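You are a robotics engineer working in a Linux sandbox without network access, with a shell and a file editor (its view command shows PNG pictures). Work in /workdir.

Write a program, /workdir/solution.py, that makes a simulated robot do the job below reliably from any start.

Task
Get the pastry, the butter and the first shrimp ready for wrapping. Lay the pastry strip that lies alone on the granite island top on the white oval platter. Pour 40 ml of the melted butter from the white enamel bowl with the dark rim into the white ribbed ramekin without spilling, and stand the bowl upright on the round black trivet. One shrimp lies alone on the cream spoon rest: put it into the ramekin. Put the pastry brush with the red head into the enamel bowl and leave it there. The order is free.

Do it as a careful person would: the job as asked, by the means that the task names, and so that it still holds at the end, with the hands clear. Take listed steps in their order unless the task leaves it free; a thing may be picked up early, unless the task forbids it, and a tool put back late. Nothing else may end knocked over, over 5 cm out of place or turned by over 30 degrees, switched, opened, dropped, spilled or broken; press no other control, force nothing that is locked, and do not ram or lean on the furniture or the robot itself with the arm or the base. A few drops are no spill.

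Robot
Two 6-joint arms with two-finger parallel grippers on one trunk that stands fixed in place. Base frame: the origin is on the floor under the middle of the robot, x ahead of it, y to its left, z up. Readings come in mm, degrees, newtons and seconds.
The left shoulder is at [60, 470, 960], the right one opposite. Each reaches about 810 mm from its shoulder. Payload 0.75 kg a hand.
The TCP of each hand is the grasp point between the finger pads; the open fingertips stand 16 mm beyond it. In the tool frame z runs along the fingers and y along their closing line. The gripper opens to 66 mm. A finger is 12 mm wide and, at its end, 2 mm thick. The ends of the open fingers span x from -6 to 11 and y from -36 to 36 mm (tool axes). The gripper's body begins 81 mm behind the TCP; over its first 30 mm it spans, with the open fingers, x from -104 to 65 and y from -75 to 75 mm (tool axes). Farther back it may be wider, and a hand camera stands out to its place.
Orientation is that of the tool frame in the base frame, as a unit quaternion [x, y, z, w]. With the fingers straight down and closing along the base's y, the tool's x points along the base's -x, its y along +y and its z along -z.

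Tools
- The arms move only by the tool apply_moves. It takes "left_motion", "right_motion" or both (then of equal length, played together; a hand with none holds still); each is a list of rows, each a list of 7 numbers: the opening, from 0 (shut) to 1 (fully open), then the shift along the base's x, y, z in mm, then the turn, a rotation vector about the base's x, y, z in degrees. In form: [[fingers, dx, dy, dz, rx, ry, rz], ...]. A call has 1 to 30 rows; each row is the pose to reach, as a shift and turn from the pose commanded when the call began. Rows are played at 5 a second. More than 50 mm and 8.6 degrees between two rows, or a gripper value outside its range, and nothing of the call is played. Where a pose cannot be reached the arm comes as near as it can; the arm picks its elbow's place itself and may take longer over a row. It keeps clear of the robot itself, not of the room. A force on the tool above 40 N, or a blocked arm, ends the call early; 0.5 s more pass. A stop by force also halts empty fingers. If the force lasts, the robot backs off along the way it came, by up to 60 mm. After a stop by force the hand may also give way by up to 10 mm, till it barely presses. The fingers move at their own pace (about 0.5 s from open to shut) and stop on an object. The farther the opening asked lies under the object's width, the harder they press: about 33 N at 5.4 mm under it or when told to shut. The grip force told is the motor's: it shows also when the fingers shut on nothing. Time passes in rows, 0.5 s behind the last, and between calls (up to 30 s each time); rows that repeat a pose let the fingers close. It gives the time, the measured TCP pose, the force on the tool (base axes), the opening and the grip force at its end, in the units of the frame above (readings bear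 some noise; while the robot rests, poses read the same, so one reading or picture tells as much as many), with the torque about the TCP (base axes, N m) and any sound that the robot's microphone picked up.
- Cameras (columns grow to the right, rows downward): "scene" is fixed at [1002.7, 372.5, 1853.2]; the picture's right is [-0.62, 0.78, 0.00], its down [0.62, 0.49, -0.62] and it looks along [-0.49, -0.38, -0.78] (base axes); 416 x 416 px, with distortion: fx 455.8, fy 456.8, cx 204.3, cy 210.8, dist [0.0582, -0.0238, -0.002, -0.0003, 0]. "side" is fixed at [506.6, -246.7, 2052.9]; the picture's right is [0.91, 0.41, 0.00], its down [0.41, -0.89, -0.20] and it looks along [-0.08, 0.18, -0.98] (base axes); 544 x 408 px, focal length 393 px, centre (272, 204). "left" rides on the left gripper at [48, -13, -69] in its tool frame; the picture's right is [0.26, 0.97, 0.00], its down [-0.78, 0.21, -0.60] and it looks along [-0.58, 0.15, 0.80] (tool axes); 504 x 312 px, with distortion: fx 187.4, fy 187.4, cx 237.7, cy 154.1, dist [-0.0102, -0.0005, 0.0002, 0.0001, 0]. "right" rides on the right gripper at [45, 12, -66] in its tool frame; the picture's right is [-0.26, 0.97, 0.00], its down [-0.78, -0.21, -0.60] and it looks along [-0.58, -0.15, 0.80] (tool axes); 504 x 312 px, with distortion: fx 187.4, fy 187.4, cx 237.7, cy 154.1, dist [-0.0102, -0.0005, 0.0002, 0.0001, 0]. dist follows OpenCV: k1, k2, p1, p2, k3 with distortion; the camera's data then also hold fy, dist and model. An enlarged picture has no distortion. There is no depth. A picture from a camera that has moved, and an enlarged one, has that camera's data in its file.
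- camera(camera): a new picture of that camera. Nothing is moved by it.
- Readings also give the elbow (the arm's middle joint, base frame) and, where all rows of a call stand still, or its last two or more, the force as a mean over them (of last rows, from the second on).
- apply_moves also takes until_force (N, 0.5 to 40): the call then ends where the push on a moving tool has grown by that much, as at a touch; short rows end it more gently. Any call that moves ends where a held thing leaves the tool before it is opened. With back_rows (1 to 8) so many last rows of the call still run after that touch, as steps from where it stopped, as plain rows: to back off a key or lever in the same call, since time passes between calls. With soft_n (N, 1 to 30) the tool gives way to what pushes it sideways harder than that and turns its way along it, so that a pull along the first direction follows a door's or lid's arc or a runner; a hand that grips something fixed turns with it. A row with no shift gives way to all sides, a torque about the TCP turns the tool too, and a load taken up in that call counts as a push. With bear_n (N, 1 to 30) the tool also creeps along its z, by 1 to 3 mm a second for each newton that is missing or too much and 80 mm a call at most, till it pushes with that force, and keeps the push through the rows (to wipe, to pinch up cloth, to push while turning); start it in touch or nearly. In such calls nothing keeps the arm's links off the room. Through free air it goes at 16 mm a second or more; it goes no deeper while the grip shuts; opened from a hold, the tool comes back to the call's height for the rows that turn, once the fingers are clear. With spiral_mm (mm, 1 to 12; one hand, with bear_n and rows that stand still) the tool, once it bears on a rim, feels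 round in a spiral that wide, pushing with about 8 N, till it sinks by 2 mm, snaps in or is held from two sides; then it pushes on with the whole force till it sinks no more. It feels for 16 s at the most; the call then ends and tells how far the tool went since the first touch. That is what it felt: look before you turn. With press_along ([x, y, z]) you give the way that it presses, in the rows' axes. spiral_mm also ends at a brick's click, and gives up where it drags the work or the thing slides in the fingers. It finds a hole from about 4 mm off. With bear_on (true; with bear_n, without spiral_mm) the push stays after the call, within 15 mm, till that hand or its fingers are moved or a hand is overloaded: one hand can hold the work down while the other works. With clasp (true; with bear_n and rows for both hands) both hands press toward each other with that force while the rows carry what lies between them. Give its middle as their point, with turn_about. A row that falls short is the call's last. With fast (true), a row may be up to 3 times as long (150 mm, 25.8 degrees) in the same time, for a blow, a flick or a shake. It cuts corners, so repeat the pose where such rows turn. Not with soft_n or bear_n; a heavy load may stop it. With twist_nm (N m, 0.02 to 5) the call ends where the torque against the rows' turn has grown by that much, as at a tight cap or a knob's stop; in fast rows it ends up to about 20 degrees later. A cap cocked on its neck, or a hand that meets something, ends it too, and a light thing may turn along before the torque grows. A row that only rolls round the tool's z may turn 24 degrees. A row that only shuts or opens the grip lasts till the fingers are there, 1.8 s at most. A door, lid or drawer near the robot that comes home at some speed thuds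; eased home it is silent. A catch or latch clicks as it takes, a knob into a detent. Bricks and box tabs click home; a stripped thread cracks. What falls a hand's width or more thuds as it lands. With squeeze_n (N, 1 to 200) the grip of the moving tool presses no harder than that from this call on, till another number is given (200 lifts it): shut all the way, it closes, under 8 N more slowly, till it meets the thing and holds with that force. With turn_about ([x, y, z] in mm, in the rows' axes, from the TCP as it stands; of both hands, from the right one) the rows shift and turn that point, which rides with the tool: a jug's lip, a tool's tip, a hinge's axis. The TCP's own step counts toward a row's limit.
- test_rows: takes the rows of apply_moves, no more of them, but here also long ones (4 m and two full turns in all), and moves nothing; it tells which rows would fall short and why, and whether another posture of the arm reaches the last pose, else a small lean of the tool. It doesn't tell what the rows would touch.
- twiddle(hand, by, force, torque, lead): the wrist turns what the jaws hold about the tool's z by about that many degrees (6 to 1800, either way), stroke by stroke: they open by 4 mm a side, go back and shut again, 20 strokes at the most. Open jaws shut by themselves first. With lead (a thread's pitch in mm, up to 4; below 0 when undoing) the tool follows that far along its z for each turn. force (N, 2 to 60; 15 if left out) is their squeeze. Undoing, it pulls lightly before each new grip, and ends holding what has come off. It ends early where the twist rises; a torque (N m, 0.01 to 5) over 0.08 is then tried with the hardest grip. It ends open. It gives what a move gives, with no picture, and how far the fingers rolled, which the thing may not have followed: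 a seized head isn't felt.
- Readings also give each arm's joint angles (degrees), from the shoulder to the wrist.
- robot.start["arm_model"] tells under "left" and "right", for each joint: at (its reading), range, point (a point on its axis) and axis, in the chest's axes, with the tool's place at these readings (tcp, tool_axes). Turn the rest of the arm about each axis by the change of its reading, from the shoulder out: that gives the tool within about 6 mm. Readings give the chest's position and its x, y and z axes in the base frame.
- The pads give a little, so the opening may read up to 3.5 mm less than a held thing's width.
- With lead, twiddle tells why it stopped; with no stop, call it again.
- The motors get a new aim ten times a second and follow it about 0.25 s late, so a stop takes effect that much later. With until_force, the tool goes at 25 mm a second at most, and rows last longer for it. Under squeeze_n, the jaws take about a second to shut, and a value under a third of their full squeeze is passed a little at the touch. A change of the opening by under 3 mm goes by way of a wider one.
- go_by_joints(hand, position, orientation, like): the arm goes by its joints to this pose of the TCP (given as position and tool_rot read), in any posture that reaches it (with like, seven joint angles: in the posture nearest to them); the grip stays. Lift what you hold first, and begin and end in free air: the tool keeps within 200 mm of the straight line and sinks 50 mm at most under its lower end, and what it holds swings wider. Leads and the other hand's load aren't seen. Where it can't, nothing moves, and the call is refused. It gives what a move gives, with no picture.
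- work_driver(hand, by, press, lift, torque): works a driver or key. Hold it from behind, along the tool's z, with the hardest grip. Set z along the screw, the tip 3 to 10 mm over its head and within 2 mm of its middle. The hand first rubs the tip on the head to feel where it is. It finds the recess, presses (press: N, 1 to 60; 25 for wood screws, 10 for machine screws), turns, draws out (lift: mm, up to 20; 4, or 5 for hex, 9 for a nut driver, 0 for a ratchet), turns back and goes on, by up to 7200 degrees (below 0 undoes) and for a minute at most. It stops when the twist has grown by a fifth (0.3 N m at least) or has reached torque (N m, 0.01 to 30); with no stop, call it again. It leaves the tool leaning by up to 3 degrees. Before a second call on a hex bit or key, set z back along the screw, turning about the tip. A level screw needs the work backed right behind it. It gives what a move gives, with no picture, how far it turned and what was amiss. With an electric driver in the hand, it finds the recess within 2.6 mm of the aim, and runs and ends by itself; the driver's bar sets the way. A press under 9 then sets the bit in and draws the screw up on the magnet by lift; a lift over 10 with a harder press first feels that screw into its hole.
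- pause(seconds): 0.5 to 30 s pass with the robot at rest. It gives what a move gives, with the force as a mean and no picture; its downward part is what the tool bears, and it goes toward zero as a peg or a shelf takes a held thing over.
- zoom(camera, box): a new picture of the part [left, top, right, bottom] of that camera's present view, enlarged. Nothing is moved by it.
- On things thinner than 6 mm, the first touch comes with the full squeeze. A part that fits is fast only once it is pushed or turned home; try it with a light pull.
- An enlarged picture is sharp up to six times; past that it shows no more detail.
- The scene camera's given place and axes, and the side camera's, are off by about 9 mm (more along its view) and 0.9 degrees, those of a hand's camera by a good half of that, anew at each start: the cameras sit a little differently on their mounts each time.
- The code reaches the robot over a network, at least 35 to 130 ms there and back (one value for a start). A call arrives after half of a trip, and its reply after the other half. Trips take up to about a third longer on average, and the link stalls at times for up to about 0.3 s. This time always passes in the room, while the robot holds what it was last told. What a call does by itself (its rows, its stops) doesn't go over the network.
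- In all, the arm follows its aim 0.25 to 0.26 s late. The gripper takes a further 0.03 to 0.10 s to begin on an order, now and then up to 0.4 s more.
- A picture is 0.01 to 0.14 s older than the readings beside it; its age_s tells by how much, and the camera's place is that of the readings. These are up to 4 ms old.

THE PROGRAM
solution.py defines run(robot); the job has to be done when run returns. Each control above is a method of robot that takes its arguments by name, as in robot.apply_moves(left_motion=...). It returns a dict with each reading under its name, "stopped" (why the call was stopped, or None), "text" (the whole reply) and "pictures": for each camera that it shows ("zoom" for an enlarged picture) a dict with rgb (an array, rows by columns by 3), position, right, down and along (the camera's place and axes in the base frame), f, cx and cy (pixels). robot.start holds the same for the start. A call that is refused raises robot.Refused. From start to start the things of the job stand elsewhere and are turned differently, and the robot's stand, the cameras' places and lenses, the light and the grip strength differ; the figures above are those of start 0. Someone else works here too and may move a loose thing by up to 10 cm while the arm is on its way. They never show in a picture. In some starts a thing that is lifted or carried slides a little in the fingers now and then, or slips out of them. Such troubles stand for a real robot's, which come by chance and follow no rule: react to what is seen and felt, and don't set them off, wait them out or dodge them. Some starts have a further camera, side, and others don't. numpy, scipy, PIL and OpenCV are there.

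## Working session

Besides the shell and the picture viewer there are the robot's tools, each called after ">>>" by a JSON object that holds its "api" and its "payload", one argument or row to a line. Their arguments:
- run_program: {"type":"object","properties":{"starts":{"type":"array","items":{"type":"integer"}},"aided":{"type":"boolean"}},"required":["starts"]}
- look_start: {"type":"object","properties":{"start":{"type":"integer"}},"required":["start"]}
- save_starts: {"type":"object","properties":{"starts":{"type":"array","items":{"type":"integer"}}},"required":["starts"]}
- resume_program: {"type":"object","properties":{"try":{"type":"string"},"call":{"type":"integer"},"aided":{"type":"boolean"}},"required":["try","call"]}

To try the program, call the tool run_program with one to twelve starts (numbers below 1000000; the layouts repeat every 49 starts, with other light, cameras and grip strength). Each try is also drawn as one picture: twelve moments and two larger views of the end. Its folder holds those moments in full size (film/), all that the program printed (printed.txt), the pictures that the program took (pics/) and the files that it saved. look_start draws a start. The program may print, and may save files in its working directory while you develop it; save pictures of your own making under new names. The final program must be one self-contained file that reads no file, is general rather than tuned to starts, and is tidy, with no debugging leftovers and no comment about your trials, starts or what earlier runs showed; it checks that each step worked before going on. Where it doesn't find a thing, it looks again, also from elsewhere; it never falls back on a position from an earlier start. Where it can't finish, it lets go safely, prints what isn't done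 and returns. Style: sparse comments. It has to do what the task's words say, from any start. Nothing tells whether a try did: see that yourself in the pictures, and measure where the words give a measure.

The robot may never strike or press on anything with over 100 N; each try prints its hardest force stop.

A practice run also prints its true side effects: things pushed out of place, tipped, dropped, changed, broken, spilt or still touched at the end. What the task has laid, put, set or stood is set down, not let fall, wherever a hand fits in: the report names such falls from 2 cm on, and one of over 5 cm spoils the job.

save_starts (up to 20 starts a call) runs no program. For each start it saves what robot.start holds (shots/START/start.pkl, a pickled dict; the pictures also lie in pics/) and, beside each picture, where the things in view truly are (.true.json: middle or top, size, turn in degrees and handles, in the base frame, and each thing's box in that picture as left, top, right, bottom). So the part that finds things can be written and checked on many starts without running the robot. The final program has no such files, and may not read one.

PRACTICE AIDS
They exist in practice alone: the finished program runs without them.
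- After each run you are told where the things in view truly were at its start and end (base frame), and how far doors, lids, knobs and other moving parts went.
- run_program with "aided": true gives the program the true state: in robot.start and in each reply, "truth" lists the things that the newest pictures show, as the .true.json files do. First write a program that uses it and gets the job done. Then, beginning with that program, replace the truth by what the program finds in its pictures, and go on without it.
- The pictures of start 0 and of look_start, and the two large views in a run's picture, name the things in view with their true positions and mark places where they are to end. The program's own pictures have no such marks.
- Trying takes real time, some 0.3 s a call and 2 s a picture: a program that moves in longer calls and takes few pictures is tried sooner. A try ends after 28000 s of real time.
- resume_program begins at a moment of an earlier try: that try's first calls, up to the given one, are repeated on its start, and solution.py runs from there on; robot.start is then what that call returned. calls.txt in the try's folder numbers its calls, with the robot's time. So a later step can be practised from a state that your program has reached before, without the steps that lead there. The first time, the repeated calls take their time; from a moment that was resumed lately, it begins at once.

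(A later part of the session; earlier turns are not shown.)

```bash
cd /workdir && cat src/f_rig.py src/g_plan.py
```

```text
# ---------------------------------------------------------------- motion

FULL_OPENING = 66.0
PARK = np.array([-20.0, -15, 90, 0, 100, 0])
STATIONS = np.array([[2, 1, 77, 0, 102, 0], [-1, 4, 85, 24, 83, -2], [20, 17, 60, 0, 87, 110], [21, 25, 56, 0, 54, 150],
                     [16, 17, 66, -26, 81, 60], [24, -5, 90, 0, 90, -70], [36, 20, 54, 0, 96, -20]], float)
CARRY_HEIGHT = TOP + 61  # of a carried thing's lowest point
SLACK = np.array([0.09, 0.13, 0.13, 0.25, 0.2, 0.3])  # a joint does not turn back for less


class Rig:
    """The robot with its two arms and its cameras."""

    def __init__(self, robot):
        self.robot, self.reply = robot, robot.start
        self.places = {}  # the poses of the things that stand on the top
        self.first = {name: View(picture, name) for name, picture in robot.start["pictures"].items()}
        self.fixed = [name for name in self.first if name not in HANDS]
        self.calibration = Calibration(self.fixed)
        self.arms = {hand: Arm(self, hand) for hand in HANDS}

    @property
    def safe(self):
        """The height above which empty hands travel."""
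        return max([TOP + 125] + [carry(T, SHAPES[name].skin)[:, 2].max() + 30 for name, T in self.places.items()])

    def call(self, control, **arguments):
        try:
            return getattr(self.robot, control)(**arguments)
        except self.robot.Refused as refusal:
            raise Failed(str(refusal)) from None

    def wait(self, seconds):
        self.reply = self.call("pause", seconds=seconds)

    def play(self, aims, **options):
        """Plays one row for each set of commanded joint angles."""
        count = max(len(q) for q in aims.values())
        for first in range(0, count, 30):
            index = np.arange(first, min(first + 30, count))
            rows = {arm: np.asarray(q)[np.minimum(index, len(q) - 1)] for arm, q in aims.items()}
            self.reply = self.call("apply_moves", **{arm.hand + "_motion": arm.motion(q) for arm, q in rows.items()},
                                   **options)
            reason = self.reply["stopped"]
            for arm, q in rows.items():
                arm.aim, arm.commanded = (arm.q, arm.told) if reason else (q[-1], forward(arm.hand, q[-1]))
            if reason:
                raise Failed(reason)

    def sweep(self, stations):
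        """Pictures of the hands' cameras from poses that both arms take as mirror images."""
        shots = []
        for q in stations:
            goals = {arm: q * MIRROR[hand] for hand, arm in self.arms.items()}
            self.play({arm: np.r_[arm.between(arm.aim, goal), [goal]] for arm, goal in goals.items()})
            shots += [self.snap(hand) for hand in HANDS]
        return shots

    def placed(self, view):
        """Gives a view its true pose and marks what the arms hide in it."""
        view.q = self.arms[view.name].q if view.name in HANDS else None
        view.T, view.hidden = self.calibration.camera_pose(view), np.zeros_like(view.hidden)
        for arm in self.arms.values():
            view.hide(arm.hand, arm.tool, arm.width)
        return view

    def loads(self):
        return {arm.load: arm.tool @ arm.held for arm in self.arms.values() if arm.load in SHAPES}

    def snap(self, name, box=None):
        if box is None:
            return self.placed(View(self.call("camera", camera=name)["pictures"][name], name))
        return self.placed(View(self.call("zoom", camera=name, box=[int(v) for v in box])["pictures"]["zoom"], name))

    def look(self, name, point, radius):
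        """An enlarged picture of the surroundings of a point, if that camera sees some of them."""
        view = copy.copy(self.first[name])
        if name in HANDS:
            view.told = self.arms[name].told @ self.arms[name].mount
        u, size = self.placed(view).project(point), view.pixel_size(point)
        around = point + np.array([ring(share * radius, 0, 12) for share in (0.3, 0.7)])
        if size * view.f[0] < 60 or view.sample(around)[1].mean() < 0.2:
            return None
        half = max(radius / size, 20)
        return self.snap(name, [*np.maximum(u - half, 0), *np.minimum(u + half, view.size)])

    def views(self, point, radius):
        return [view for view in (self.look(name, point, radius) for name in self.first) if view]

    def tiles(self, name):
        """Enlarged pictures of a fixed camera that together cover the arms' part of the top."""
        view = self.first[name]
        u = view.project(Grid((250, -660), (781, 521), 20).at(TOP).reshape(-1, 3))
        u = u[((u > 0) & (u < view.size)).all(1)]
        zoom = np.clip(view.pixel_size(MIDDLE) / 1.3, 1, 6)
        counts = np.ceil(np.ptp(u, axis=0) / view.size * zoom).astype(int)
        size = np.ptp(u, axis=0) / counts
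        corners = [u.min(0) + size * cell for cell in np.ndindex(*counts)]
        return [self.snap(name, [*np.maximum(low - 2, 0), *np.minimum(low + size + 2, view.size)])
                for low in corners if ((u >= low) & (u <= low + size)).all(1).sum() >= 15]


class Arm:
    """One arm. Its soft joints trail their aim, by an amount that depends on the way they turn."""

    def __init__(self, rig, hand):
        self.rig, self.hand = rig, hand
        self.opening, self.squeeze = 1.0, 200
        self.load, self.held = None, None  # the name of what it holds, and its pose in the tool frame
        self.aim, self.commanded = self.q, self.told
        self.mount = np.linalg.inv(self.told) @ rig.first[hand].told
        self.way, self.bias = np.zeros(6, int), np.zeros((2, 6))

    @property
    def other(self):
        return self.rig.arms[HANDS[self.hand == "left"]]

    @property
    def q(self):
        return np.delete(self.rig.reply[self.hand + "_joint angles"], 2) * MIRROR[self.hand]

    @property
    def told(self):
        reply = self.rig.reply
        return pose(reply[self.hand + "_position"], Rotation.from_quat(reply[self.hand + "_tool_rot"]).as_matrix())

    @property
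    def tool(self):
        return self.rig.calibration.correction(self.hand, self.q) @ self.told

    @property
    def width(self):
        return self.rig.reply[self.hand + "_gripper_width"]

    def joints(self, T):
        return inverse(self.hand, T) - self.rig.calibration.zero[self.hand]

    def poses(self, q):
        return forward(self.hand, q + self.rig.calibration.zero[self.hand])

    def lag(self, q):
        """Aim less reading, for joints that turn down (first row) and up (second row)."""
        reach = np.hypot(*(skeleton(self.hand, q)[1] - SHOULDER[self.hand])[:2])
        return self.bias + [[-0.15, 0.3 - 0.0061 * reach, -0.9, -0.3, -0.45, -0.3], [0.15, -0.55, 0.1, 0.3, 0.1, 0.3]]

    def motion(self, aims):
        T, T0 = forward(self.hand, aims), self.commanded
        return np.c_[np.full(len(T), self.opening), T[:, :3, 3] - T0[:3, 3],
                     turn_between(T0[:3, :3], T[:, :3, :3])].tolist()

    def jump(self, q):
        T = forward(self.hand, q)
        self.rig.reply = self.rig.call("go_by_joints", hand=self.hand, position=T[:3, 3].tolist(),
                                       orientation=Rotation.from_matrix(T[:3, :3]).as_quat().tolist(),
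                                       like=np.insert(q * MIRROR[self.hand], 2, 0).tolist())
        self.aim, self.commanded = np.array(q, float), T

    def between(self, q0, q1, step=45.0):
        """Rows along the straight line in joint space, none longer than step."""
        for count in itertools.count(1):
            q = np.linspace(q0, q1, count + 1)
            T = forward(self.hand, q)
            if (np.linalg.norm(np.diff(T[:, :3, 3], axis=0), axis=1).max() < step and
                    np.linalg.norm(turn_between(T[:-1, :3, :3], T[1:, :3, :3]), axis=1).max() < min(8.2, step / 3)):
                return q[1:]

    def aims(self, path, hold):
        """The aims that make the readings follow a path of joint angles."""
        at, aims = self.q, [self.aim]
        for q in path:
            moves = abs(q - at) > np.where((q > at) == self.way, 0.06, SLACK)
            way = np.where(moves, q > at, self.way).astype(int)
            lag = self.lag(q)[way, range(6)]
            if (way != self.way)[:3].any() and abs(q - at).max() < 4:
                aims.extend(self.between(aims[-1], np.where(moves, at + lag, aims[-1])))
            aims.extend(self.between(aims[-1], np.where(moves, q + lag, aims[-1])))
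            at, self.way = np.where(moves, q, at), way
        return np.array(aims[1:] + aims[-1:] * hold)

    def follow(self, path, hold=2):
        """Plays a path of joint angles and learns from the lag at its end."""
        aims = self.aims(path, hold)
        moved = abs(aims - self.aim).max(0) > 0
        self.rig.play({self: aims}, squeeze_n=self.squeeze)
        error = self.aim - self.q - self.lag(self.q)[self.way, range(6)]
        self.bias[self.way, range(6)] += 0.7 * np.clip(error, -1.5, 1.5) * moved

    def settle(self, T, tolerance=1.3):
        for _ in range(3):
            if gap(self.tool, T) > tolerance:
                self.follow([self.joints(T)], hold=1)

    def trace(self, poses, rows=10):
        """Follows a list of tool poses, taking readings every few rows."""
        self.make_way(poses)
        path = self.joints(poses)
        for part in np.array_split(path, -(-len(path) // rows)):
            self.follow(part)

    def glide(self, T, step=8.0):
        """A straight move of the tool."""
        angle = np.linalg.norm(turn_between(self.tool[:3, :3], T[:3, :3]))
        count = int(max(np.linalg.norm(T[:3, 3] - self.tool[:3, 3]), 3 * angle) / step) + 1
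        self.trace(blend(self.tool, T, np.arange(1, count + 1) / count))

    def move(self, q, step=35.0):
        self.follow(self.between(self.q, q, step))

    def lift(self, height, step=12.0):
        self.make_way(self.poses(raised(self.hand, self.q, np.array([height]))))
        self.move(raised(self.hand, self.q, height), step)

    def lower(self, z):
        """Lets the shoulder down till the TCP is at height z or the hand meets something; gives the height reached."""
        self.follow([raised(self.hand, self.q, -4.0)], hold=1)
        heights, sent = [self.tool[2, 3]], []
        while heights[-1] > z + 0.6:
            sent.append(np.clip((heights[-1] - z) / 3, min(heights[-1] - z + 0.2, 3), 5))
            self.rig.play({self: [raised(self.hand, self.aim, -sent[-1])] * 2}, squeeze_n=self.squeeze)
            heights.append(self.tool[2, 3])
            if any(sum(sent[-n:]) - (heights[-n - 1] - heights[-1]) > 3.3 for n in (1, 2, 3)[:len(sent)]):
                break
        return heights[-1]

    def burden(self):
        """Points of the load, in the tool frame."""
        return carry(self.held, SHAPES[self.load].skin) if self.load in SHAPES else np.zeros((1, 3))

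    def lowest(self, q):
        """The height of the lowest part of the hand or its load."""
        balls = np.r_[BODY[self.hand], [(0, y, 16, 10) for y in (-33, 33)], np.pad(self.burden(), ((0, 0), (0, 1)))]
        height = (carry(self.poses(q), balls[:, :3])[..., 2] - balls[:, 3]).min(-1)
        return height - (STRIP_LENGTH - STRIP_HOLD - 20) * (self.load == "strip")

    def route(self, goal):
        """A path to above the joint angles goal; a load is kept as low as the things on the way allow."""
        line = np.r_[[self.q], self.between(self.q, goal, 12 if self.load else 35)]
        lowest = TOP + 20 if self.load == "ramekin" else CARRY_HEIGHT
        for floor in np.linspace(lowest, self.rig.safe, 6) if self.load else [self.rig.safe]:
            path = raised(self.hand, line, np.maximum(floor - self.lowest(line), 0))
            T = self.poses(path)
            if min(spare(self.hand, T, self.width, self.rig.places).min(),
                   clearance(carry(T, self.burden()), self.rig.places).min()) > 11:
                break
        return np.r_[self.between(self.q, path[0], 8 if self.load else 20), path[1:]]

    def travel(self, goal):
        """Goes to above the joint angles goal."""
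        self.make_way(self.poses(np.r_[self.route(goal), [goal]]))
        self.follow(self.route(goal))

    def make_way(self, poses):
        """Withdraws whichever hand is free if these poses come near the other arm."""
        if self.other.gap_to(poses).min() < 25:
            (self if self.other.load else self.other).park()

    def park(self):
        self.follow(self.route(PARK * MIRROR[self.hand]))

    def hull(self, T):
        return np.concatenate([arm_balls(self.hand, T)[0][:, ::2], T[:, None, :3, 3], carry(T, self.burden()[::5])], 1)

    def gap_to(self, T, own=None):
        """The distance of the other arm, at each of the tool poses T, from this one (or from its poses own)."""
        mine = self.hull(self.tool[None] if own is None else own)
        return cKDTree(mine.reshape(-1, 3)).query(self.other.hull(T))[0].min(1) - 75

    def set_fingers(self, width, squeeze=200):
        self.opening, self.squeeze = width / FULL_OPENING, squeeze
        self.rig.play({self: [self.aim] * 3}, squeeze_n=squeeze)


def gap(T0, T1):
    """How far two poses lie apart; a degree counts as 1.5 mm."""
    return np.hypot(np.linalg.norm(T0[:3, 3] - T1[:3, 3]), 1.5 * np.linalg.norm(turn_between(T0[:3, :3], T1[:3, :3])))


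# ---------------------------------------------------------------- planning

Plan = collections.namedtuple("Plan", "score hand pose place", defaults=(None, None, None))
NO_PLAN = Plan(-np.inf)
OPENING = {"strip": 56.0, "bowl": 44.0, "ramekin": 30.0, "shrimp": 30.0, "brush": 44.0}
HOVER = 5.0  # flat things are planned with the fingertips this far over the ground, which is then felt for


def combinations(*values):
    return [a.ravel() for a in np.meshgrid(*values, indexing="ij")]


def best(plans, purpose=None):
    plan = max([NO_PLAN, *plans], key=lambda plan: plan.score)
    if purpose and plan.pose is None and plan.place is None:
        raise Failed(f"there is no room or reach to {purpose}")
    return plan


def comfort(hand, T):
    """0 for poses far from the joints' limits and from a stretched elbow, down to minus infinity out of reach."""
    q = inverse(hand, T)
    slack = np.minimum(3 * joint_room(q), q[..., 2] - 25)
    return np.where(slack > 4, 2 * np.log(np.clip(slack, 4, 30) / 30), -np.inf)


def spare(hand, T, width, places):
    """By how much the arm keeps farther from things than it needs to."""
    centres, radii = arm_balls(hand, T)
    least = np.minimum((centres[..., 2] - radii).min(-1) - TOP, clearance(centres, places, radii)) - 6
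    free = least > -2
    fingers = carry(T[free], np.concatenate(finger_points(width)))
    least[free] = np.min([least[free], clearance(fingers, without(places, "rest")) - 4,
                          3 * clearance(fingers, only(places, "rest")) - 3], 0)
    return least


def safety(hand, T, width, places, heights=(0, 14, 45)):
    """0 for poses that the arm comes down to with room to spare, down to minus infinity if it would touch."""
    room = np.full(len(T), 12.0)
    for height in heights:
        free = room > -2
        room[free] = np.minimum(room[free], spare(hand, above(hand, T[free], height), width, places))
    return np.where(room > -2, np.interp(room, [-2, 0, 4, 12], [-8.5, -3, -0.5, 0]), -np.inf)


def ranked(hand, T, merit, width, places, count=1):
    """The indices and scores of the best tool poses, best first."""
    bound = merit + comfort(hand, T)
    order, score = np.argsort(-bound)[:np.isfinite(bound).sum()], np.full(len(T), -np.inf)
    for first in range(0, len(order), 300):
        part = order[first:first + 300]
        score[part] = bound[part] + safety(hand, T[part], width, places)
        if (score > bound[part[-1]] - 0.5).sum() >= count:
            break
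    top = np.argsort(-score)[:min(count, np.isfinite(score).sum())]
    return zip(top, score[top])


def choose(hand, T, merit, width, places):
    return best(Plan(score, hand, T[i]) for i, score in ranked(hand, T, merit, width, places))


def plan_put(hand, held, spots, merit, width, places):
    """The best of the poses spots for a thing that has the pose held in the tool frame."""
    T = spots @ np.linalg.inv(held)
    return best(Plan(score, hand, T[i], spots[i]) for i, score in ranked(hand, T, merit, width, places))


def pinches(skews, banks):
    """Tool poses with the fingertips' middle at the origin that close across x, with their skew and bank."""
    skew, bank, lean, flip = combinations(skews, banks, np.arange(-75.0, 76, 3), [0.0, 180])
    return pose(np.zeros(3), spin(2, skew) @ spin(0, bank) @ attitude(0, lean, flip)) @ pose([-2.5, 0, -16]), skew, bank


def flat_pinches(point, along, places):
    """Pinches across a flat thing, with the fingertips just over what it lies on, and their merits."""
    grips, skew, _ = pinches([-10.0, 0, 10], [0.0])
    T = pose([*point[:2], ground(point, places) + HOVER], spin(2, along)) @ grips
    T[:, 2, 3] += 6.5 * abs(T[:, 2, 0])
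    return T, -(skew / 10) ** 2 - 3 * (1 + T[:, 2, 2])


def rim_grips(radius, height, flare, slant, side):
    """Tool poses in a vessel's frame that pinch its wall at bearing 0, slanting along the wall."""
    return pose([radius, 0, height], spin(1, flare) @ spin(0, slant) @ spin(1, 180) @ spin(2, side))


def around(place, step):
    yaw = np.arange(0.0, 360, step)
    return place @ pose(np.zeros(3), spin(2, yaw))


def plan_viewpoint(arm, point, places, distances, elevation, azimuth=None, others=None):
    """A pose from which a hand's camera sees a point, clear of the other arm (at the poses others)."""
    wanted = elevation, distances[0]
    around_it, elevation, roll, aside, distance = combinations(
        np.arange(0.0, 360, 15), wanted[0] + np.arange(-30, 13, 6.0), np.arange(0.0, 360, 30), [12.0, 22], distances)
    sight = attitude(around_it + 180, 90 - elevation, roll)
    R = sight @ spin(1, aside)
    T = pose(point - distance[:, None] * sight[:, :, 2] - R @ arm.mount[:3, 3], R)
    merit = -abs(elevation - wanted[0]) / 8 - (aside - 12) / 10 - 3 * np.log(distance / wanted[1])
    merit += comfort(arm.hand, T) - abs(arm.joints(T) - arm.q).max(1) / 120
    if azimuth is not None:
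        merit -= (wrap(around_it - azimuth) / 25) ** 2 + abs(elevation - wanted[0]) / 4
    order = np.argsort(-merit)[:np.isfinite(merit).sum()]
    for first in range(0, len(order), 100):
        part = order[first:first + 100]
        free = (spare(arm.hand, T[part], FULL_OPENING, places) > 20) & (arm.other.gap_to(T[part], others) > 40)
        if free.any():
            return Plan(merit[part[free][0]], arm.hand, T[part[free][0]])
    return NO_PLAN


# the pastry strip

STRIP_LENGTH, STRIP_HOLD, STRIP_PULL = 212.0, 30.0, 45.0


def plan_strip_grasp(points, places):
    """A pinch near one of the strip's ends; its place has x running along the strip."""
    plans = []
    for spot, hand in itertools.product(strip_ends(points, STRIP_HOLD), HANDS):
        T, merit = flat_pinches(spot[:3, 3], bearing(spot[:3, 0]), places)
        merit += comfort(hand, shifted(T, 15 * UP - STRIP_PULL * spot[:3, 0]))
        for i, score in ranked(hand, T, merit, OPENING["strip"], places):
            drape = plan_drape(hand, np.linalg.inv(T[i]) @ spot, places)
            plans.append(Plan(score + drape.score, hand, T[i], spot))
    return best(plans, "take the pastry")


def within_reach(hand, T):
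    """The pose T, pitched and leant away from the shoulder as little as the arm's reach allows."""
    pitch, lean = combinations(np.arange(-40.0, 41, 8), np.arange(0.0, 46, 5))
    sideways = unit(np.cross(T[:3, 3] - SHOULDER[hand], UP))
    options = pose(T[:3, 3], turn(lean[:, None] * sideways) @ T[:3, :3] @ spin(1, pitch))
    score = comfort(hand, options) - (pitch / 40) ** 2 - (lean / 30) ** 2
    return Plan(score.max(), hand, options[score.argmax()])


def plan_drape(hand, held, places):
    """The poses at which the hanging strip first touches the platter (place) and is let go (pose)."""
    plans, hanging = [], STRIP_LENGTH - STRIP_HOLD
    for way in around(places["platter"] @ pose([0, 0, PLATTER_FLOOR]), 180):
        pitch, yaw = combinations(np.arange(-30.0, 31, 6), [-8.0, 0, 8])
        spots = way @ pose(np.zeros(3), spin(2, yaw)) @ pose([STRIP_HOLD - STRIP_LENGTH / 2, 0, 0], spin(1, pitch))
        spots[:, 2, 3] += 3
        end = plan_put(hand, held, spots, -abs(pitch) / 20 - abs(yaw) / 8, 30, places)
        if end is not NO_PLAN:
            start = within_reach(hand, shifted(end.pose, hanging * (way[:3, 0] + UP)))
            plans.append(Plan(end.score + start.score, hand, end.pose, start.pose))
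    return best(plans)


# the bowl

def bowl_pose(rim_centre, yaw, way, tilt):
    """The bowl at carrying height, tipped toward the bearing way."""
    R = spin(2, way) @ spin(1, tilt) @ spin(2, yaw - way)
    p = rim_centre - BOWL_HEIGHT * R[..., 2]
    p[..., 2] = CARRY_HEIGHT - (R[..., 2, :] @ SHAPES["bowl"].skin.T).min(-1)
    return pose(p, R)


def pouring(ramekin, yaw, way, tilt):
    """The bowl tipped with its lip just short of the ramekin's middle."""
    back = 16 + BOWL_RIM * np.cos(np.radians(tilt))
    return bowl_pose(ramekin[:3, 3] - back[..., None] * heading(way), yaw, way, tilt)


def plan_pour(hand, held, places):
    """The score, the bowl's yaw and the bearing to pour toward, facing the other hand's camera."""
    way, offset = combinations(np.arange(-60.0, 61, 10), np.arange(90.0, 151, 15))
    score = -(way / 30) ** 2 - ((offset - 120) / 30) ** 2
    side = 1 if hand == "right" else -1
    way = side * (150 + way)
    for tilt in (25, 45, 62):
        bowls = pouring(places["ramekin"], way + side * offset, way, np.full(len(way), tilt))
        T = bowls @ np.linalg.inv(held)
        score += (comfort(hand, T) + safety(hand, T, 6, without(places, "bowl"), [0])) / 2
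        score[clearance(carry(bowls, SHAPES["bowl"].skin), without(places, "bowl")) < 8] = -np.inf
    i = score.argmax()
    return score[i], way[i] + side * offset[i], way[i]


def plan_bowl_stand(hand, held, yaw, places):
    spots = around(places["trivet"] @ pose([0, 0, TRIVET_HEIGHT]), 10)
    merit = -abs(wrap(bearing(spots[:, :3, 0]) - yaw)) / 60
    return plan_put(hand, held, spots, merit, OPENING["bowl"], without(places, "bowl"))


def plan_bowl_grasp(places):
    """A pinch of the bowl's wall from which it can be poured and then stood on the trivet."""
    plans, bowls = [], around(places["bowl"], 5)
    for hand, slant, side in itertools.product(HANDS, (40, 25, 10), (-90, 90)):
        grip = rim_grips(73.4, 60.4, BOWL_FLARE, slant * (1 if hand == "right" else -1), side)
        score, yaw, _ = plan_pour(hand, np.linalg.inv(grip), places)
        score += plan_bowl_stand(hand, np.linalg.inv(grip), yaw, places).score - (40 - slant) / 20
        merit = score - abs(wrap(bearing(bowls[:, :3, 0]) - yaw)) / 60
        plans.append(plan_put(hand, np.linalg.inv(grip), bowls, merit, OPENING["bowl"], places))
    return best(plans, "take the bowl")


# the shrimp and the ramekin

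def shrimp_grasps(places):
    """The best pinches across the shrimp's body, were the ramekin not there; place is where the pinch turns it."""
    grips, skew, bank = pinches(np.arange(-32, 33, 8.0), np.arange(-24, 25, 8.0))
    i, depth = combinations(range(1, 12), [4.0, 2.0, 0.0])
    upright = spin(2, bearing(np.gradient(SHRIMP, axis=0))[i]) @ spin(0, 180 * (places["shrimp"][2, 2] < 0))
    spots = places["shrimp"] @ pose(SHRIMP[i], upright) @ pose(-depth[:, None] * UP)
    T = (spots[:, None] @ grips).reshape(-1, 4, 4)
    merit = -((skew / 21) ** 2 + (bank / 21) ** 2 + (0.15 * (4 - depth) ** 2 + 0.07 * (i - 5.5) ** 2)[:, None]).ravel()
    plans = []
    for hand in HANDS:
        for k, _ in ranked(hand, T, merit, OPENING["shrimp"], without(places, "shrimp", "ramekin"), 200):
            spot, turned = spots[k // len(grips)], pose(np.zeros(3), spin(2, skew[k % len(grips)]))
            plans.append(Plan(merit[k], hand, T[k], spot @ turned @ np.linalg.inv(spot) @ places["shrimp"]))
    return plans


def plan_shrimp_grasp(grasps, places):
    plans = []
    for hand, group in itertools.groupby(grasps, lambda plan: plan.hand):
        merit, _, T, turned = map(np.array, zip(*group))
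        plans += [Plan(score, hand, T[i], turned[i])
                  for i, score in ranked(hand, T, merit, OPENING["shrimp"], without(places, "shrimp"))]
    return best(plans)


def plan_shrimp_put(hand, held, places):
    yaw, roll, pitch, drop = combinations(np.arange(0.0, 360, 15), *[np.arange(-36.0, 37, 12)] * 2, np.arange(0, 31, 6))
    R = spin(2, yaw) @ spin(0, roll + 180 * (held[2, 2] > 0)) @ spin(1, pitch)
    body = SHRIMP @ np.swapaxes(R, 1, 2)
    p = places["ramekin"][:3, 3] - R @ SHRIMP_MIDDLE
    p[:, 2] = places["ramekin"][2, 3] + RAMEKIN_FLOOR + 8 + drop - body[..., 2].min(1)
    fall = drop + body[..., 2].mean(1) - body[..., 2].min(1)
    return plan_put(hand, held, pose(p, R), -(fall / 12) ** 2, 24, without(places, "shrimp"))


def plan_ramekin_move(target, places):
    """A pinch of the ramekin's rim with which it can be set down at the target."""
    slant, side, depth = combinations(np.arange(-52.0, 53, 4), [-90.0, 90], [4.0, 1, -2])
    grips = rim_grips(42, RAMEKIN_HEIGHT, 0, slant, side)
    grips[:, :3, 3] += grips[:, :3, 2] * [0, 9, 0] - depth[:, None] * UP
    T = (around(places["ramekin"], 10)[:, None] @ grips).reshape(-1, 4, 4)
    there, plans = shifted(T, target - places["ramekin"][:3, 3]), []
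    for hand in HANDS:
        merit = -np.tile(abs(slant) / 40 + (4 - depth) / 4, 36)
        merit = merit + comfort(hand, there)
        free = np.isfinite(merit)
        merit[free] += safety(hand, there[free], OPENING["ramekin"], without(places, "ramekin", "shrimp"), [0])
        plans.append(choose(hand, T, merit, OPENING["ramekin"], places)._replace(place=places["ramekin"]))
    return best(plans)


def plan_room_for_shrimp(grasps, places):
    """Where the ramekin had best stand while the shrimp is taken."""
    home, options = places["ramekin"][:3, 3], [(plan_shrimp_grasp(grasps, places).score, 0, 0)]
    for distance, way in zip(*combinations([25, 38, 60, 80, 100, 125], np.arange(0, 360, 15))):
        path = pose(home + np.linspace(15, distance, 5)[:, None] * heading(way))
        if clearance(carry(path, SHAPES["ramekin"].skin), without(places, "ramekin")).min() > 6:
            score = plan_shrimp_grasp(grasps, {**places, "ramekin": path[-1]}).score
            options.append((score - distance / 100 - 0.7 * (distance > 40), distance, way))
    plans = []
    for score, distance, way in sorted(options, reverse=True)[:8]:
        target = home + distance * heading(way)
        plans.append(Plan(score + (plan_ramekin_move(target, places).score / 2 if distance else 0), place=target))
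    return best(plans, "take the shrimp").place


# the brush

def plan_brush_put(hand, held, places):
    """The head on the bowl's floor, the handle over its rim."""
    spots = around(places["bowl"], 10) @ pose([30, 0, 6], spin(1, 34)) @ pose([-BRUSH_LENGTH, 0, 0])
    return plan_put(hand, held, spots, 0, 34, without(places, "brush"))


def plan_brush_grasp(places):
    plans, brush = [], places["brush"]
    for hand, along in itertools.product(HANDS, (-58, -74)):
        T, merit = flat_pinches(brush[:3, 3] + along * brush[:3, 0], bearing(brush[:3, 0]), places)
        for i, score in ranked(hand, T, merit - abs(along + 58) / 20, OPENING["brush"], without(places, "brush"), 15):
            score += plan_brush_put(hand, np.linalg.inv(shifted(T[i], -HOVER * UP)) @ brush, places).score
            plans.append(Plan(score, hand, T[i], brush))
    return best(plans, "take the brush")
```

```bash
cd /workdir && cat src/h_scene.py
```

```text
# ---------------------------------------------------------------- keeping track of the things

THINGS = ("bowl", "ramekin", "rest", "platter", "trivet", "brush", "shrimp")
SURE = {"trivet": 0.45, "rest": 0.55, "shrimp": 0.5}  # the least support that is believed, where it is not 0.6
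REGION = pose(MIDDLE), (320, 540)


class Scene:
    """Finds the things and checks that they stay where they were found."""

    def __init__(self, rig):
        self.rig, self.places = rig, rig.places
        self.strip = None  # the points that the pastry covers while it lies on the top
        self.stone = {}  # the granite's tints in each camera
        self.lost = {}  # where things left the hand

    def survey(self):
        rig = self.rig
        for arm in rig.arms.values():
            arm.jump(PARK * MIRROR[arm.hand])
        fixed, shots = {name: rig.tiles(name) for name in rig.fixed}, []
        for shift in (0, -8, 4):
            shots += rig.sweep(STATIONS + [shift, 0, 0, 0, 0, 2 * shift])
            if min(rig.calibration.fit(fixed, shots).values()) >= 5:
                break
        else:
            raise Failed("the cameras cannot be calibrated")
        granite = Grid((380, -600), (640, 560), 6).at(TOP)
        for name in rig.first:
            views = fixed.get(name) or [shot for shot in shots if shot.name == name]
            self.stone[name] = np.nanmedian(tint_map(views, granite), (0, 1))
        rig.sweep([PARK])
        for name in rig.fixed:
            board = find_board(rig.snap(name), self.stone[name])
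            if board is not None:
                self.places["board"] = board
        self.update(shots)

    def overview(self):
        return [tile for name in self.rig.fixed for tile in self.rig.tiles(name)] + [self.rig.snap(h) for h in HANDS]

    def roam(self):
        spots = Grid((400, -450), (601, 451), 200).at(TOP).reshape(-1, 3)
        return [view for spot in spots for view in self.look_at(spot, 260, 300)]

    def look_at(self, point, radius, distance=220):
        """Pictures of a point from every camera, after the best placed free hand has gone near it."""
        plans = []
        for arm in self.rig.arms.values():
            if not arm.load:
                others = None if arm.other.load else arm.other.poses(PARK * MIRROR[arm.other.hand])[None]
                plans.append(plan_viewpoint(arm, point, self.places, distance * np.array([1, 1.3, 1.7]), 72, None, others))
        self.point_camera(best(plans))
        return self.rig.views(point, radius)

    def point_camera(self, plan):
        if plan.pose is not None:
            arm = self.rig.arms[plan.hand]
            arm.travel(arm.joints(plan.pose))
            arm.opening = 1.0
            arm.move(arm.joints(plan.pose), 25)

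    def clear_of_taller(self, name, views):
        taller = only(self.places, *THINGS[:THINGS.index(name)]) if name in ("trivet", "brush") else {}
        return [view.apart_from({**taller, **self.rig.loads()}) for view in views]

    def grounds(self, name):
        """The planes on which a thing may lie, each with how far it extends."""
        places = self.places
        trivet = [(places["trivet"] @ pose([0, 0, TRIVET_HEIGHT]), (80, 80))] if "trivet" in places else []
        if name != "shrimp":
            return [REGION] + (trivet if name in ("bowl", "brush") else [])
        if "rest" not in places:
            return []
        near = pose(self.lost.get(name, places["rest"][:3, 3]) * [1, 1, 0] + TOP * UP)
        level = [(near, (130, 130)), *trivet]
        level += [(places["platter"] @ pose([0, 0, PLATTER_FLOOR]), (110, 75))] if "platter" in places else []
        planes = [(places["rest"] @ DISH_SEAT @ pose([0, 0, -3.5]), (20, 20))]
        planes += [(T @ pose(7 * UP), reach) for T, reach in level]
        return [(T @ pose(np.zeros(3), spin(0, flip)), reach) for T, reach in planes for flip in (0, 180)]

    def search(self, name, views):
        """Poses at which the thing may be, with their support, the likeliest first."""
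        views, found = self.clear_of_taller(name, views), []
        for plane, reach in self.grounds(name):
            found += OUTLINES[name].find(views, plane, reach)
            if max(support for _, support, _ in found) > 0.72:
                break
        return sorted(((T, support) for T, support, _ in found if support > 0.3), key=lambda found: -found[1])

    def stays(self, name, views):
        """False if the pictures show that the thing is not where it was."""
        views, place = self.clear_of_taller(name, views), self.places[name]
        T = OUTLINES[name].refine(views, place)
        support, seen = OUTLINES[name].support(views, T)
        return seen < 0.35 or (support > 0.8 * SURE.get(name, 0.6) * seen and gap(T, place) < 6)

    def update(self, more_views=()):
        """Looks over the top and searches for whatever is not where it was."""
        views = self.overview() + list(more_views)
        for name in THINGS[:-1]:
            if not self.holder(name) and not (name in self.places and self.stays(name, views)):
                self.places.pop(name, None)
                for T, support in self.search(name, views)[:1]:
                    if support > 0.8 * SURE.get(name, 0.6):
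                        self.places[name] = T

    def holder(self, name):
        return next((arm for arm in self.rig.arms.values() if arm.load == name), None)

    def guesses(self, name):
        if name in self.places:
            yield self.places[name]
        for look in (self.overview, self.roam):
            yield from (T for T, _ in self.search(name, look())[:3])

    def inspect(self, name):
        """Finds a thing's exact pose from close by."""
        outline = OUTLINES[name]
        for guess in self.guesses(name):
            views = self.clear_of_taller(name, self.look_at(guess[:3, 3] + 15 * UP, outline.radius + 35))
            T, support, seen = outline.find(views, guess, (16, 16))[0]
            if seen > 0.5 and support > SURE.get(name, 0.6) * seen:
                self.places[name] = T
                return T
        self.places.pop(name, None)
        raise Failed(f"the {name} cannot be found")

    def pastry(self, views, points):
        others = only(self.places, "bowl", "ramekin", "rest", "brush", "board")
        return pastry_in([view.apart_from(others) for view in views], points, self.stone)

    def strip_in(self, views, plane, reach):
        """The points of the largest patch of pastry, if it is large enough to be the strip."""
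        points = Grid(plane[:2, 3] - reach, plane[:2, 3] + reach, 2.0).at(TOP)
        points[..., 2] = ground(points, self.places) + 4
        patch = largest_patch(self.pastry(views, points)[0], 6)
        return points[patch] if 4 * patch.sum() > 2000 else None

    def inspect_strip(self):
        for look in (list, self.overview, self.roam):
            rough = self.strip if look is list else self.strip_in(look(), *REGION)
            if rough is not None:
                self.strip = self.strip_in(self.look_at(rough.mean(0), 170, 260), pose(rough.mean(0)), 170)
                if self.strip is not None:
                    return self.strip
        raise Failed("the pastry cannot be found")

    def strip_stays(self, views):
        pastry, shown = self.pastry(views, Grid(self.strip.min(0), self.strip.max(0) + 1, 2.0).at(self.strip[:, 2].mean()))
        cells = tuple(np.round((self.strip - self.strip.min(0))[:, :2] / 2).astype(int).T)
        return shown[cells].mean() < 0.3 or pastry[cells].sum() > 0.6 * shown[cells].sum()

    def confirm(self, point):
        """Raises Failed if something near a point has been moved."""
        views = self.rig.views(point, 190)
        for name in THINGS:
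            if name in self.places and np.linalg.norm(self.places[name][:2, 3] - point[:2]) < 110 + OUTLINES[name].radius:
                if not self.stays(name, views):
                    raise Failed(f"the {name} has moved")
        if self.strip is not None and np.linalg.norm(self.strip - point, axis=1).min() < 40:
            if not self.strip_stays(views):
                raise Failed("the pastry has moved")
```

```bash
cd /workdir && cat src/i_job.py; cat dev/log.py; cat mk.sh; cat dev/ed.py
```

```text
# ---------------------------------------------------------------- the job

BUTTER, ML_PER_DEGREE = 40.0, 5.5
GRIPS = {  # the opening asked, the squeeze, and the least and greatest opening with the thing between the fingers
    "strip": (12, 5, -1, 30), "bowl": (0, 200, 1.5, 10), "ramekin": (0, 200, 1.2, 10), "shrimp": (0, 5, 3, 26),
    "brush": (0, 200, 8, 26)}


class Job:
    def __init__(self, robot):
        self.rig = Rig(robot)
        self.scene, self.places = Scene(self.rig), self.rig.places
        self.volume = 0.0  # of the butter in the ramekin, as last measured
        self.set_aside = np.zeros(3)  # by how much the ramekin has been shifted
        self.taken_at = {}
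        self.upset = False  # whether something has failed since the last look round

    # taking and putting

    def approach(self, arm, T):
        """Brings the hand to just over the pose T while the other hand's camera watches."""
        q, point = arm.joints(T), T[:3, 3]
        poses = arm.poses(raised(arm.hand, q, np.array([0.0, 70, 140])))
        self.scene.point_camera(plan_viewpoint(arm.other, point, self.places, [300, 380, 460], 55, None, poses))
        arm.travel(q)
        self.scene.confirm(point)
        arm.move(raised(arm.hand, q, 25), 12)
        arm.settle(above(arm.hand, T, 25))
        self.scene.confirm(point)

    def descend(self, arm, T, beyond):
        """Goes down to the pose T and feels on for as much as beyond."""
        self.approach(arm, T)
        if arm.lower(T[2, 3] - beyond) > T[2, 3] + 10:
            raise Failed("something is in the hand's way")

    def take(self, name, plan, beyond=0.0):
        arm, (width, squeeze, least, most) = self.rig.arms[plan.hand], GRIPS[name]
        arm.set_fingers(OPENING[name])
        self.descend(arm, plan.pose, beyond)
        arm.set_fingers(width, squeeze)
        if not least < arm.width < most:
            arm.set_fingers(OPENING[name])
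            raise Failed(f"the fingers missed the {name}")
        arm.load, arm.held, self.taken_at[name] = name, np.linalg.inv(arm.tool) @ plan.place, arm.tool
        self.places.pop(name, None)
        return arm

    def release(self, arm, width):
        arm.set_fingers(width)
        if arm.load in SHAPES:
            self.places[arm.load] = arm.tool @ arm.held
        arm.load = None
        arm.lift(45)

    def put(self, arm, plan, width):
        self.descend(arm, best([plan], f"put the {arm.load} down").pose, 8)
        self.release(arm, width)
        return plan.place

    def regard(self, arm):
        """Finds out how the load now sits in the fingers."""
        outline, T = OUTLINES[arm.load], arm.tool @ arm.held
        views = self.rig.views(carry(T, outline.points).mean(0), outline.radius + 30)
        T = outline.refine([view for view in views if view.name != arm.hand], T, TILTS, (12, 8, 5, 3, 2))
        support, seen = outline.support(views, T)
        if seen > 0.5 and support > 0.55 * seen:
            arm.held = np.linalg.inv(arm.tool) @ T

    # the pastry

    def pastry_laid(self):
        if self.scene.holder("strip"):
            return False
        points, platter = self.scene.inspect_strip(), self.scene.inspect("platter")
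        local = carry(np.linalg.inv(platter), points)
        return np.mean(np.hypot(local[:, 0], local[:, 1] / PLATTER_OVAL) < PLATTER_LENGTH - 3) > 0.97

    def take_strip(self):
        plan = plan_strip_grasp(self.scene.strip, self.places)
        arm = self.take("strip", plan, HOVER + 7)
        self.scene.strip, along = None, plan.place[:3, 0]
        arm.held = np.linalg.inv(plan.pose) @ plan.place
        T = shifted(arm.tool, 15 * UP - STRIP_PULL * along)
        arm.glide(T, 6)
        arm.glide(within_reach(arm.hand, shifted(T, 190 * UP + 110 * along)).pose, 12)
        return arm

    def lay_pastry(self):
        arm = self.scene.holder("strip") or self.take_strip()
        plan = best([plan_drape(arm.hand, arm.held, self.places)], "lay the pastry")
        arm.travel(arm.joints(plan.place))
        self.scene.confirm(self.places["platter"][:3, 3])
        arm.glide(plan.place)
        arm.glide(above(arm.hand, plan.pose, 15))
        arm.lower(plan.pose[2, 3])
        self.release(arm, 40)

    # the butter

    def butter_poured(self):
        return self.volume > BUTTER - 3

    def take_bowl(self):
        for name in ("trivet", "ramekin", "bowl"):
            self.scene.inspect(name)
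        arm = self.take("bowl", plan_bowl_grasp(self.places))
        arm.lift(CARRY_HEIGHT - TOP, 5)
        return arm

    def measure(self, viewer):
        view = self.rig.look(viewer.hand, self.places["ramekin"][:3, 3] + 25 * UP, 58)
        if not view or not self.scene.stays("ramekin", [view]):
            raise Failed("the ramekin has moved")
        self.volume = butter_volume(view, self.places["ramekin"])

    def pour_butter(self):
        arm = self.scene.holder("bowl") or self.take_bowl()
        ramekin = self.scene.inspect("ramekin")
        self.regard(arm)
        score, yaw, way = plan_pour(arm.hand, arm.held, self.places)
        if not np.isfinite(score):
            raise Failed("there is no room or reach to pour")

        def tipped(tilt):
            return pouring(ramekin, yaw, way, np.array(tilt, float)) @ np.linalg.inv(arm.held)

        arm.travel(arm.joints(tipped(25)))
        azimuth = way - np.sign(way) * 25
        self.scene.point_camera(best([plan_viewpoint(arm.other, ramekin[:3, 3] + 25 * UP, self.places, [210, 250], 42,
                                                     azimuth, tipped([25, 45, 62]))], "watch the butter"))
        self.regard(arm)
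        arm.glide(tipped(30), 5)
        self.regard(arm)
        tilt = 32.0
        try:
            self.measure(arm.other)
            while not self.butter_poured():
                while self.volume < BUTTER - 2.5:
                    tilt += np.clip((BUTTER - self.volume - 8) / ML_PER_DEGREE / 3, 0.4, 2)
                    if tilt > 95:
                        raise Failed("the bowl is empty")
                    arm.glide(tipped(tilt), 4)
                    self.rig.wait(0.7)
                    self.measure(arm.other)
                arm.follow([arm.joints(tipped(tilt - 8))])
                self.rig.wait(1.5)
                self.measure(arm.other)
        finally:
            arm.glide(tipped(25), 6)

    def bowl_stands(self):
        if self.scene.holder("bowl"):
            return False
        bowl = self.scene.inspect("bowl")
        return "trivet" in self.places and np.linalg.norm(bowl[:2, 3] - self.places["trivet"][:2, 3]) < 30

    def stand_bowl(self):
        arm = self.scene.holder("bowl") or self.take_bowl()
        self.scene.inspect("trivet")
        self.regard(arm)
        yaw = bearing((arm.tool @ arm.held)[:3, 0])
        self.places["bowl"] = self.put(arm, plan_bowl_stand(arm.hand, arm.held, yaw, self.places), OPENING["bowl"])

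    # the shrimp

    def shrimp_in(self):
        return "shrimp" in self.taken_at and not self.scene.holder("shrimp") and "shrimp" not in self.scene.lost

    def move_ramekin(self, shift):
        start = self.scene.inspect("ramekin")
        arm = self.take("ramekin", best([plan_ramekin_move(start[:3, 3] + shift, self.places)], "move the ramekin"))
        self.put(arm, Plan(0, arm.hand, shifted(arm.tool, shift), shifted(start, shift)), OPENING["ramekin"])
        self.places["ramekin"] = shifted(start, shift)
        self.set_aside += shift

    def take_shrimp(self):
        for name in ("ramekin", "rest", "shrimp"):
            self.scene.inspect(name)
        shift = plan_room_for_shrimp(shrimp_grasps(self.places), self.places) - self.places["ramekin"][:3, 3]
        if shift.any():
            self.move_ramekin(shift)
            for name in ("ramekin", "rest", "shrimp"):
                self.scene.inspect(name)
        return self.take("shrimp", best([plan_shrimp_grasp(shrimp_grasps(self.places), self.places)], "take the shrimp"))

    def put_shrimp(self):
        arm = self.scene.holder("shrimp") or self.take_shrimp()
        self.scene.lost.pop("shrimp", None)
        self.put(arm, plan_shrimp_put(arm.hand, arm.held, self.places), 24)
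        del self.places["shrimp"]
        self.scene.look_at(self.places["ramekin"][:3, 3] + 20 * UP, 75)

    def ramekin_back(self):
        return np.linalg.norm(self.set_aside) < 40

    def return_ramekin(self):
        self.move_ramekin(-self.set_aside)

    # the brush

    def brush_in(self):
        return "brush" in self.taken_at and not self.scene.holder("brush") and "brush" not in self.scene.lost

    def put_brush(self):
        arm = self.scene.holder("brush")
        if not arm:
            for name in ("bowl", "brush"):
                self.scene.inspect(name)
            arm = self.take("brush", plan_brush_grasp(self.places), HOVER + 7)
            arm.lift(CARRY_HEIGHT - TOP)
        self.scene.lost.pop("brush", None)
        self.regard(arm)
        self.put(arm, plan_brush_put(arm.hand, arm.held, self.places), 34)
        self.scene.look_at(self.places["bowl"][:3, 3] + 40 * UP, 130, 260)

    # trying again and giving up

    def recover(self):
        for arm in self.rig.arms.values():
            if arm.load and arm.width < GRIPS[arm.load][2]:
                self.scene.lost[arm.load] = arm.tool[:3, 3]
                arm.load = None
        for arm in self.rig.arms.values():
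            if arm.load:
                arm.follow(arm.route(arm.q))
            else:
                arm.park()
                arm.jump(PARK * MIRROR[arm.hand])
        self.scene.update()
        self.upset = False

    def complete(self, done, act):
        """Tries a step till it is seen to be done; gives what went wrong if it never is."""
        trouble = "it does not stay in place"
        for tries_left in range(6, -1, -1):
            try:
                if self.upset:
                    self.recover()
                if done():
                    return None
                if tries_left:
                    act()
            except Failed as failure:
                trouble, self.upset = str(failure), True
        return trouble

    def let_go(self, *kept):
        """Sets down what the hands hold, if possible where it came from."""
        for arm in self.rig.arms.values():
            if arm.load and arm.load not in kept:
                with contextlib.suppress(Failed):
                    arm.travel(arm.joints(self.taken_at[arm.load]))
                with contextlib.suppress(Failed):
                    arm.lower(TOP)
                with contextlib.suppress(Failed):
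                    self.release(arm, OPENING[arm.load])

    def run(self):
        steps = {"lay the pastry on the platter": (self.pastry_laid, self.lay_pastry),
                 "pour the butter": (self.butter_poured, self.pour_butter),
                 "stand the bowl on the trivet": (self.bowl_stands, self.stand_bowl),
                 "put the shrimp into the ramekin": (self.shrimp_in, self.put_shrimp),
                 "stand the ramekin back": (self.ramekin_back, self.return_ramekin),
                 "put the brush into the bowl": (self.brush_in, self.put_brush)}
        self.scene.survey()
        for step, (done, act) in steps.items():
            trouble = self.complete(done, act)
            if trouble:
                print(f"Not done: {step} ({trouble}).")
                self.let_go(*["bowl"] * (act == self.pour_butter))
        for arm in self.rig.arms.values():
            arm.park()


def run(robot):
    Job(robot).run()


# ======== development logging
import pickle, time, functools, sys, traceback
np.set_printoptions(linewidth=220, suppress=True, precision=1)
LOG = {'calls': [], 'views': [], 'events': [], 'n': 0, 't': 0.0, 'depth': 0, 'truth': {}}
def _strip(r):
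    r = dict(r); r['pictures'] = {k: {a: b for a, b in p.items() if a != 'rgb'} for k, p in r.get('pictures', {}).items()}
    return r
def say(*a): print(f"[{LOG['n']:3d} {LOG['t']:5.1f}]", '  ' * LOG['depth'], *a, flush=True)
class Recorder:
    def __init__(s, robot): s._r = robot; s.start = robot.start; s.Refused = robot.Refused; LOG['start'] = _strip(robot.start)
    def __getattr__(s, name):
        def call(**kw):
            LOG['n'] += 1
            try: r = getattr(s._r, name)(**kw)
            except s.Refused as e:
                LOG['calls'].append((name, kw, str(e))); say('REFUSED', name, e); raise
            LOG['calls'].append((name, kw, _strip(r))); LOG['t'] = r.get('t', LOG['t'])
            for t in r.get('truth', []): LOG['truth'][t['name']] = t
            if r.get('stopped'): say('STOPPED', r['stopped'], {h: (r[h + '_ft_force'], r[h + '_joint angles']) for h in HANDS})
            for l in r['text'].split('\n'):
                if any(w in l for w in ('short', 'sound', 'heard', 'thud', 'slip', 'slid', 'itself')): say('TEXT', l)
            return r
        return call
def _fmt(o):
    if isinstance(o, Plan): return f"Plan({o.score:.1f} {o.hand} {_fmt(o.pose)} | {_fmt(o.place)})"
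    if isinstance(o, Arm): return o.hand
    if isinstance(o, np.ndarray):
        if o.shape == (4, 4): return f"<{o[:3, 3]} x{bearing(o[:3, 0]):.0f} z{np.degrees(np.arccos(np.clip(o[2, 2], -1, 1))):.0f}/{bearing(o[:3, 2]):.0f}>"
        return str(o) if o.size <= 6 else f"pts{len(o)}@{o.reshape(-1, o.shape[-1]).mean(0)}"
    if isinstance(o, (float, np.floating)): return f"{o:.2f}"
    if isinstance(o, (list, tuple)):
        if o and isinstance(o[0], View): return 'views:' + ','.join(v.name[:2] for v in o)
        return '(' + ', '.join(_fmt(x) for x in o[:4]) + ')'
    if isinstance(o, dict): return '{..}'
    if isinstance(o, (Job, Scene, Rig, Calibration)): return ''
    return str(o)[:60]
def trace_fn(owner, name, enter=False, extra=None):
    f = owner[name] if isinstance(owner, dict) else getattr(owner, name)
    @functools.wraps(f)
    def g(*a, **k):
        head = f"{name}({' '.join(filter(None, (_fmt(x) for x in a)))})"
        if enter: say('>', head); LOG['depth'] += 1
        t0 = time.process_time()
        try: r = f(*a, **k)
        except Failed as e:
            say('FAILED in', name, e) if not hasattr(e, 'said') else 0; e.said = 1; raise
        finally: LOG['depth'] -= enter
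        if not enter or r is not None or extra: say(head if not enter else '< ' + name, '->', _fmt(r), extra(r, *a) if extra else '', f'{time.process_time() - t0:.0f}s' if time.process_time() - t0 > 3 else '')
        return r
    if isinstance(owner, dict): owner[name] = g
    else: setattr(owner, name, g)
_support = Outline.support
def _sup(s, views, T):
    r = _support(s, views, T); LOG['sup'] = (T, r); return r
Outline.support = _sup
_find = Outline.find
def _fnd(s, views, g, reach):
    r = _find(s, views, g, reach); LOG['found'] = r; return r
Outline.find = _fnd
_snap = Rig.snap
def _sn(s, name, box=None):
    v = _snap(s, name, box); v.n = LOG['n']
    LOG['views'].append(dict(n=v.n, name=name, tools={h: (a.tool, a.width, a.load, a.held) for h, a in s.arms.items()}, places=dict(s.places), T=v.T, q=v.q)); return v
Rig.snap = _sn
NAMES = {'bowl': 'white enamel bowl', 'brush': 'pastry brush', 'shrimp': 'peeled shrimp', 'strip': 'kataifi pastry strip', 'platter': 'serving platter', 'ramekin': 'ramekin', 'trivet': 'trivet'}
def _tr(name):
    t = LOG['truth'].get(NAMES.get(name)); return f"TRUE {t['centre']} {t.get('yaw', '')} {t.get('tilt', '')}" if t else ''
def _state(arm): return f"{_fmt(arm.tool)} w{arm.width} q{np.round(arm.q)} e{arm.aim - arm.q} F{arm.rig.reply[arm.hand + '_ft_force']}"
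def instrument(G):
    for n in ('take', 'put', 'lay_pastry', 'pour_butter', 'stand_bowl', 'put_shrimp', 'put_brush', 'move_ramekin', 'recover'): trace_fn(Job, n, True)
    for n in ('pastry_laid', 'bowl_stands', 'shrimp_in', 'brush_in'): trace_fn(Job, n)
    trace_fn(Job, 'approach', extra=lambda r, s, arm, T: f"err {arm.tool[:3, 3] - above(arm.hand, T, 25)[:3, 3]} {_state(arm)}")
    trace_fn(Job, 'regard', extra=lambda r, s, arm: f"{_fmt(LOG['sup'])} now {_fmt(arm.tool @ arm.held)} held {_fmt(arm.held)} {_tr(arm.load)}")
    trace_fn(Job, 'measure', extra=lambda r, s, v: f"{s.volume:.1f} ml tilt {_fmt(v.other.tool @ v.other.held)} {_tr('bowl')}")
    trace_fn(Scene, 'inspect', extra=lambda r, s, n: f"{_fmt(LOG['found'][0][1:])} {_tr(n)}")
    trace_fn(Scene, 'stays', extra=lambda r, s, n, v: f"{_fmt(LOG['sup'][1])} gap {gap(LOG['sup'][0], s.places[n]):.1f}")
    for n in ('search', 'inspect_strip', 'strip_stays', 'point_camera'): trace_fn(Scene, n)
    trace_fn(Calibration, 'fit', extra=lambda r, *a: str(r))
    trace_fn(Arm, 'lower', extra=lambda r, arm, z: _state(arm))
    trace_fn(Arm, 'set_fingers', extra=lambda r, arm, *a: _state(arm))
    for n in ('plan_room_for_shrimp', 'plan_drape_', 'find_board'):
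        if n in G: trace_fn(G, n)
instrument(globals())
_run = run
def run(robot):
    try: _run(Recorder(robot))
    except Exception: traceback.print_exc(file=sys.stdout); raise
    finally:
        say('END'); pickle.dump({k: LOG[k] for k in ('start', 'calls', 'views')}, open('log.pkl', 'wb'))
#!/bin/sh
# mk.sh [extra files]: solution.py = src + extras
cat /workdir/src/[a-z]_*.py "$@" > /workdir/solution.py; python3 -m py_compile /workdir/solution.py
def sub(path, old, new):
    path='/workdir/src/'+path if not path.startswith('/') else path
    s=open(path).read()
    assert s.count(old)==1,(path,old,s.count(old))
    open(path,'w').write(s.replace(old,new))
```

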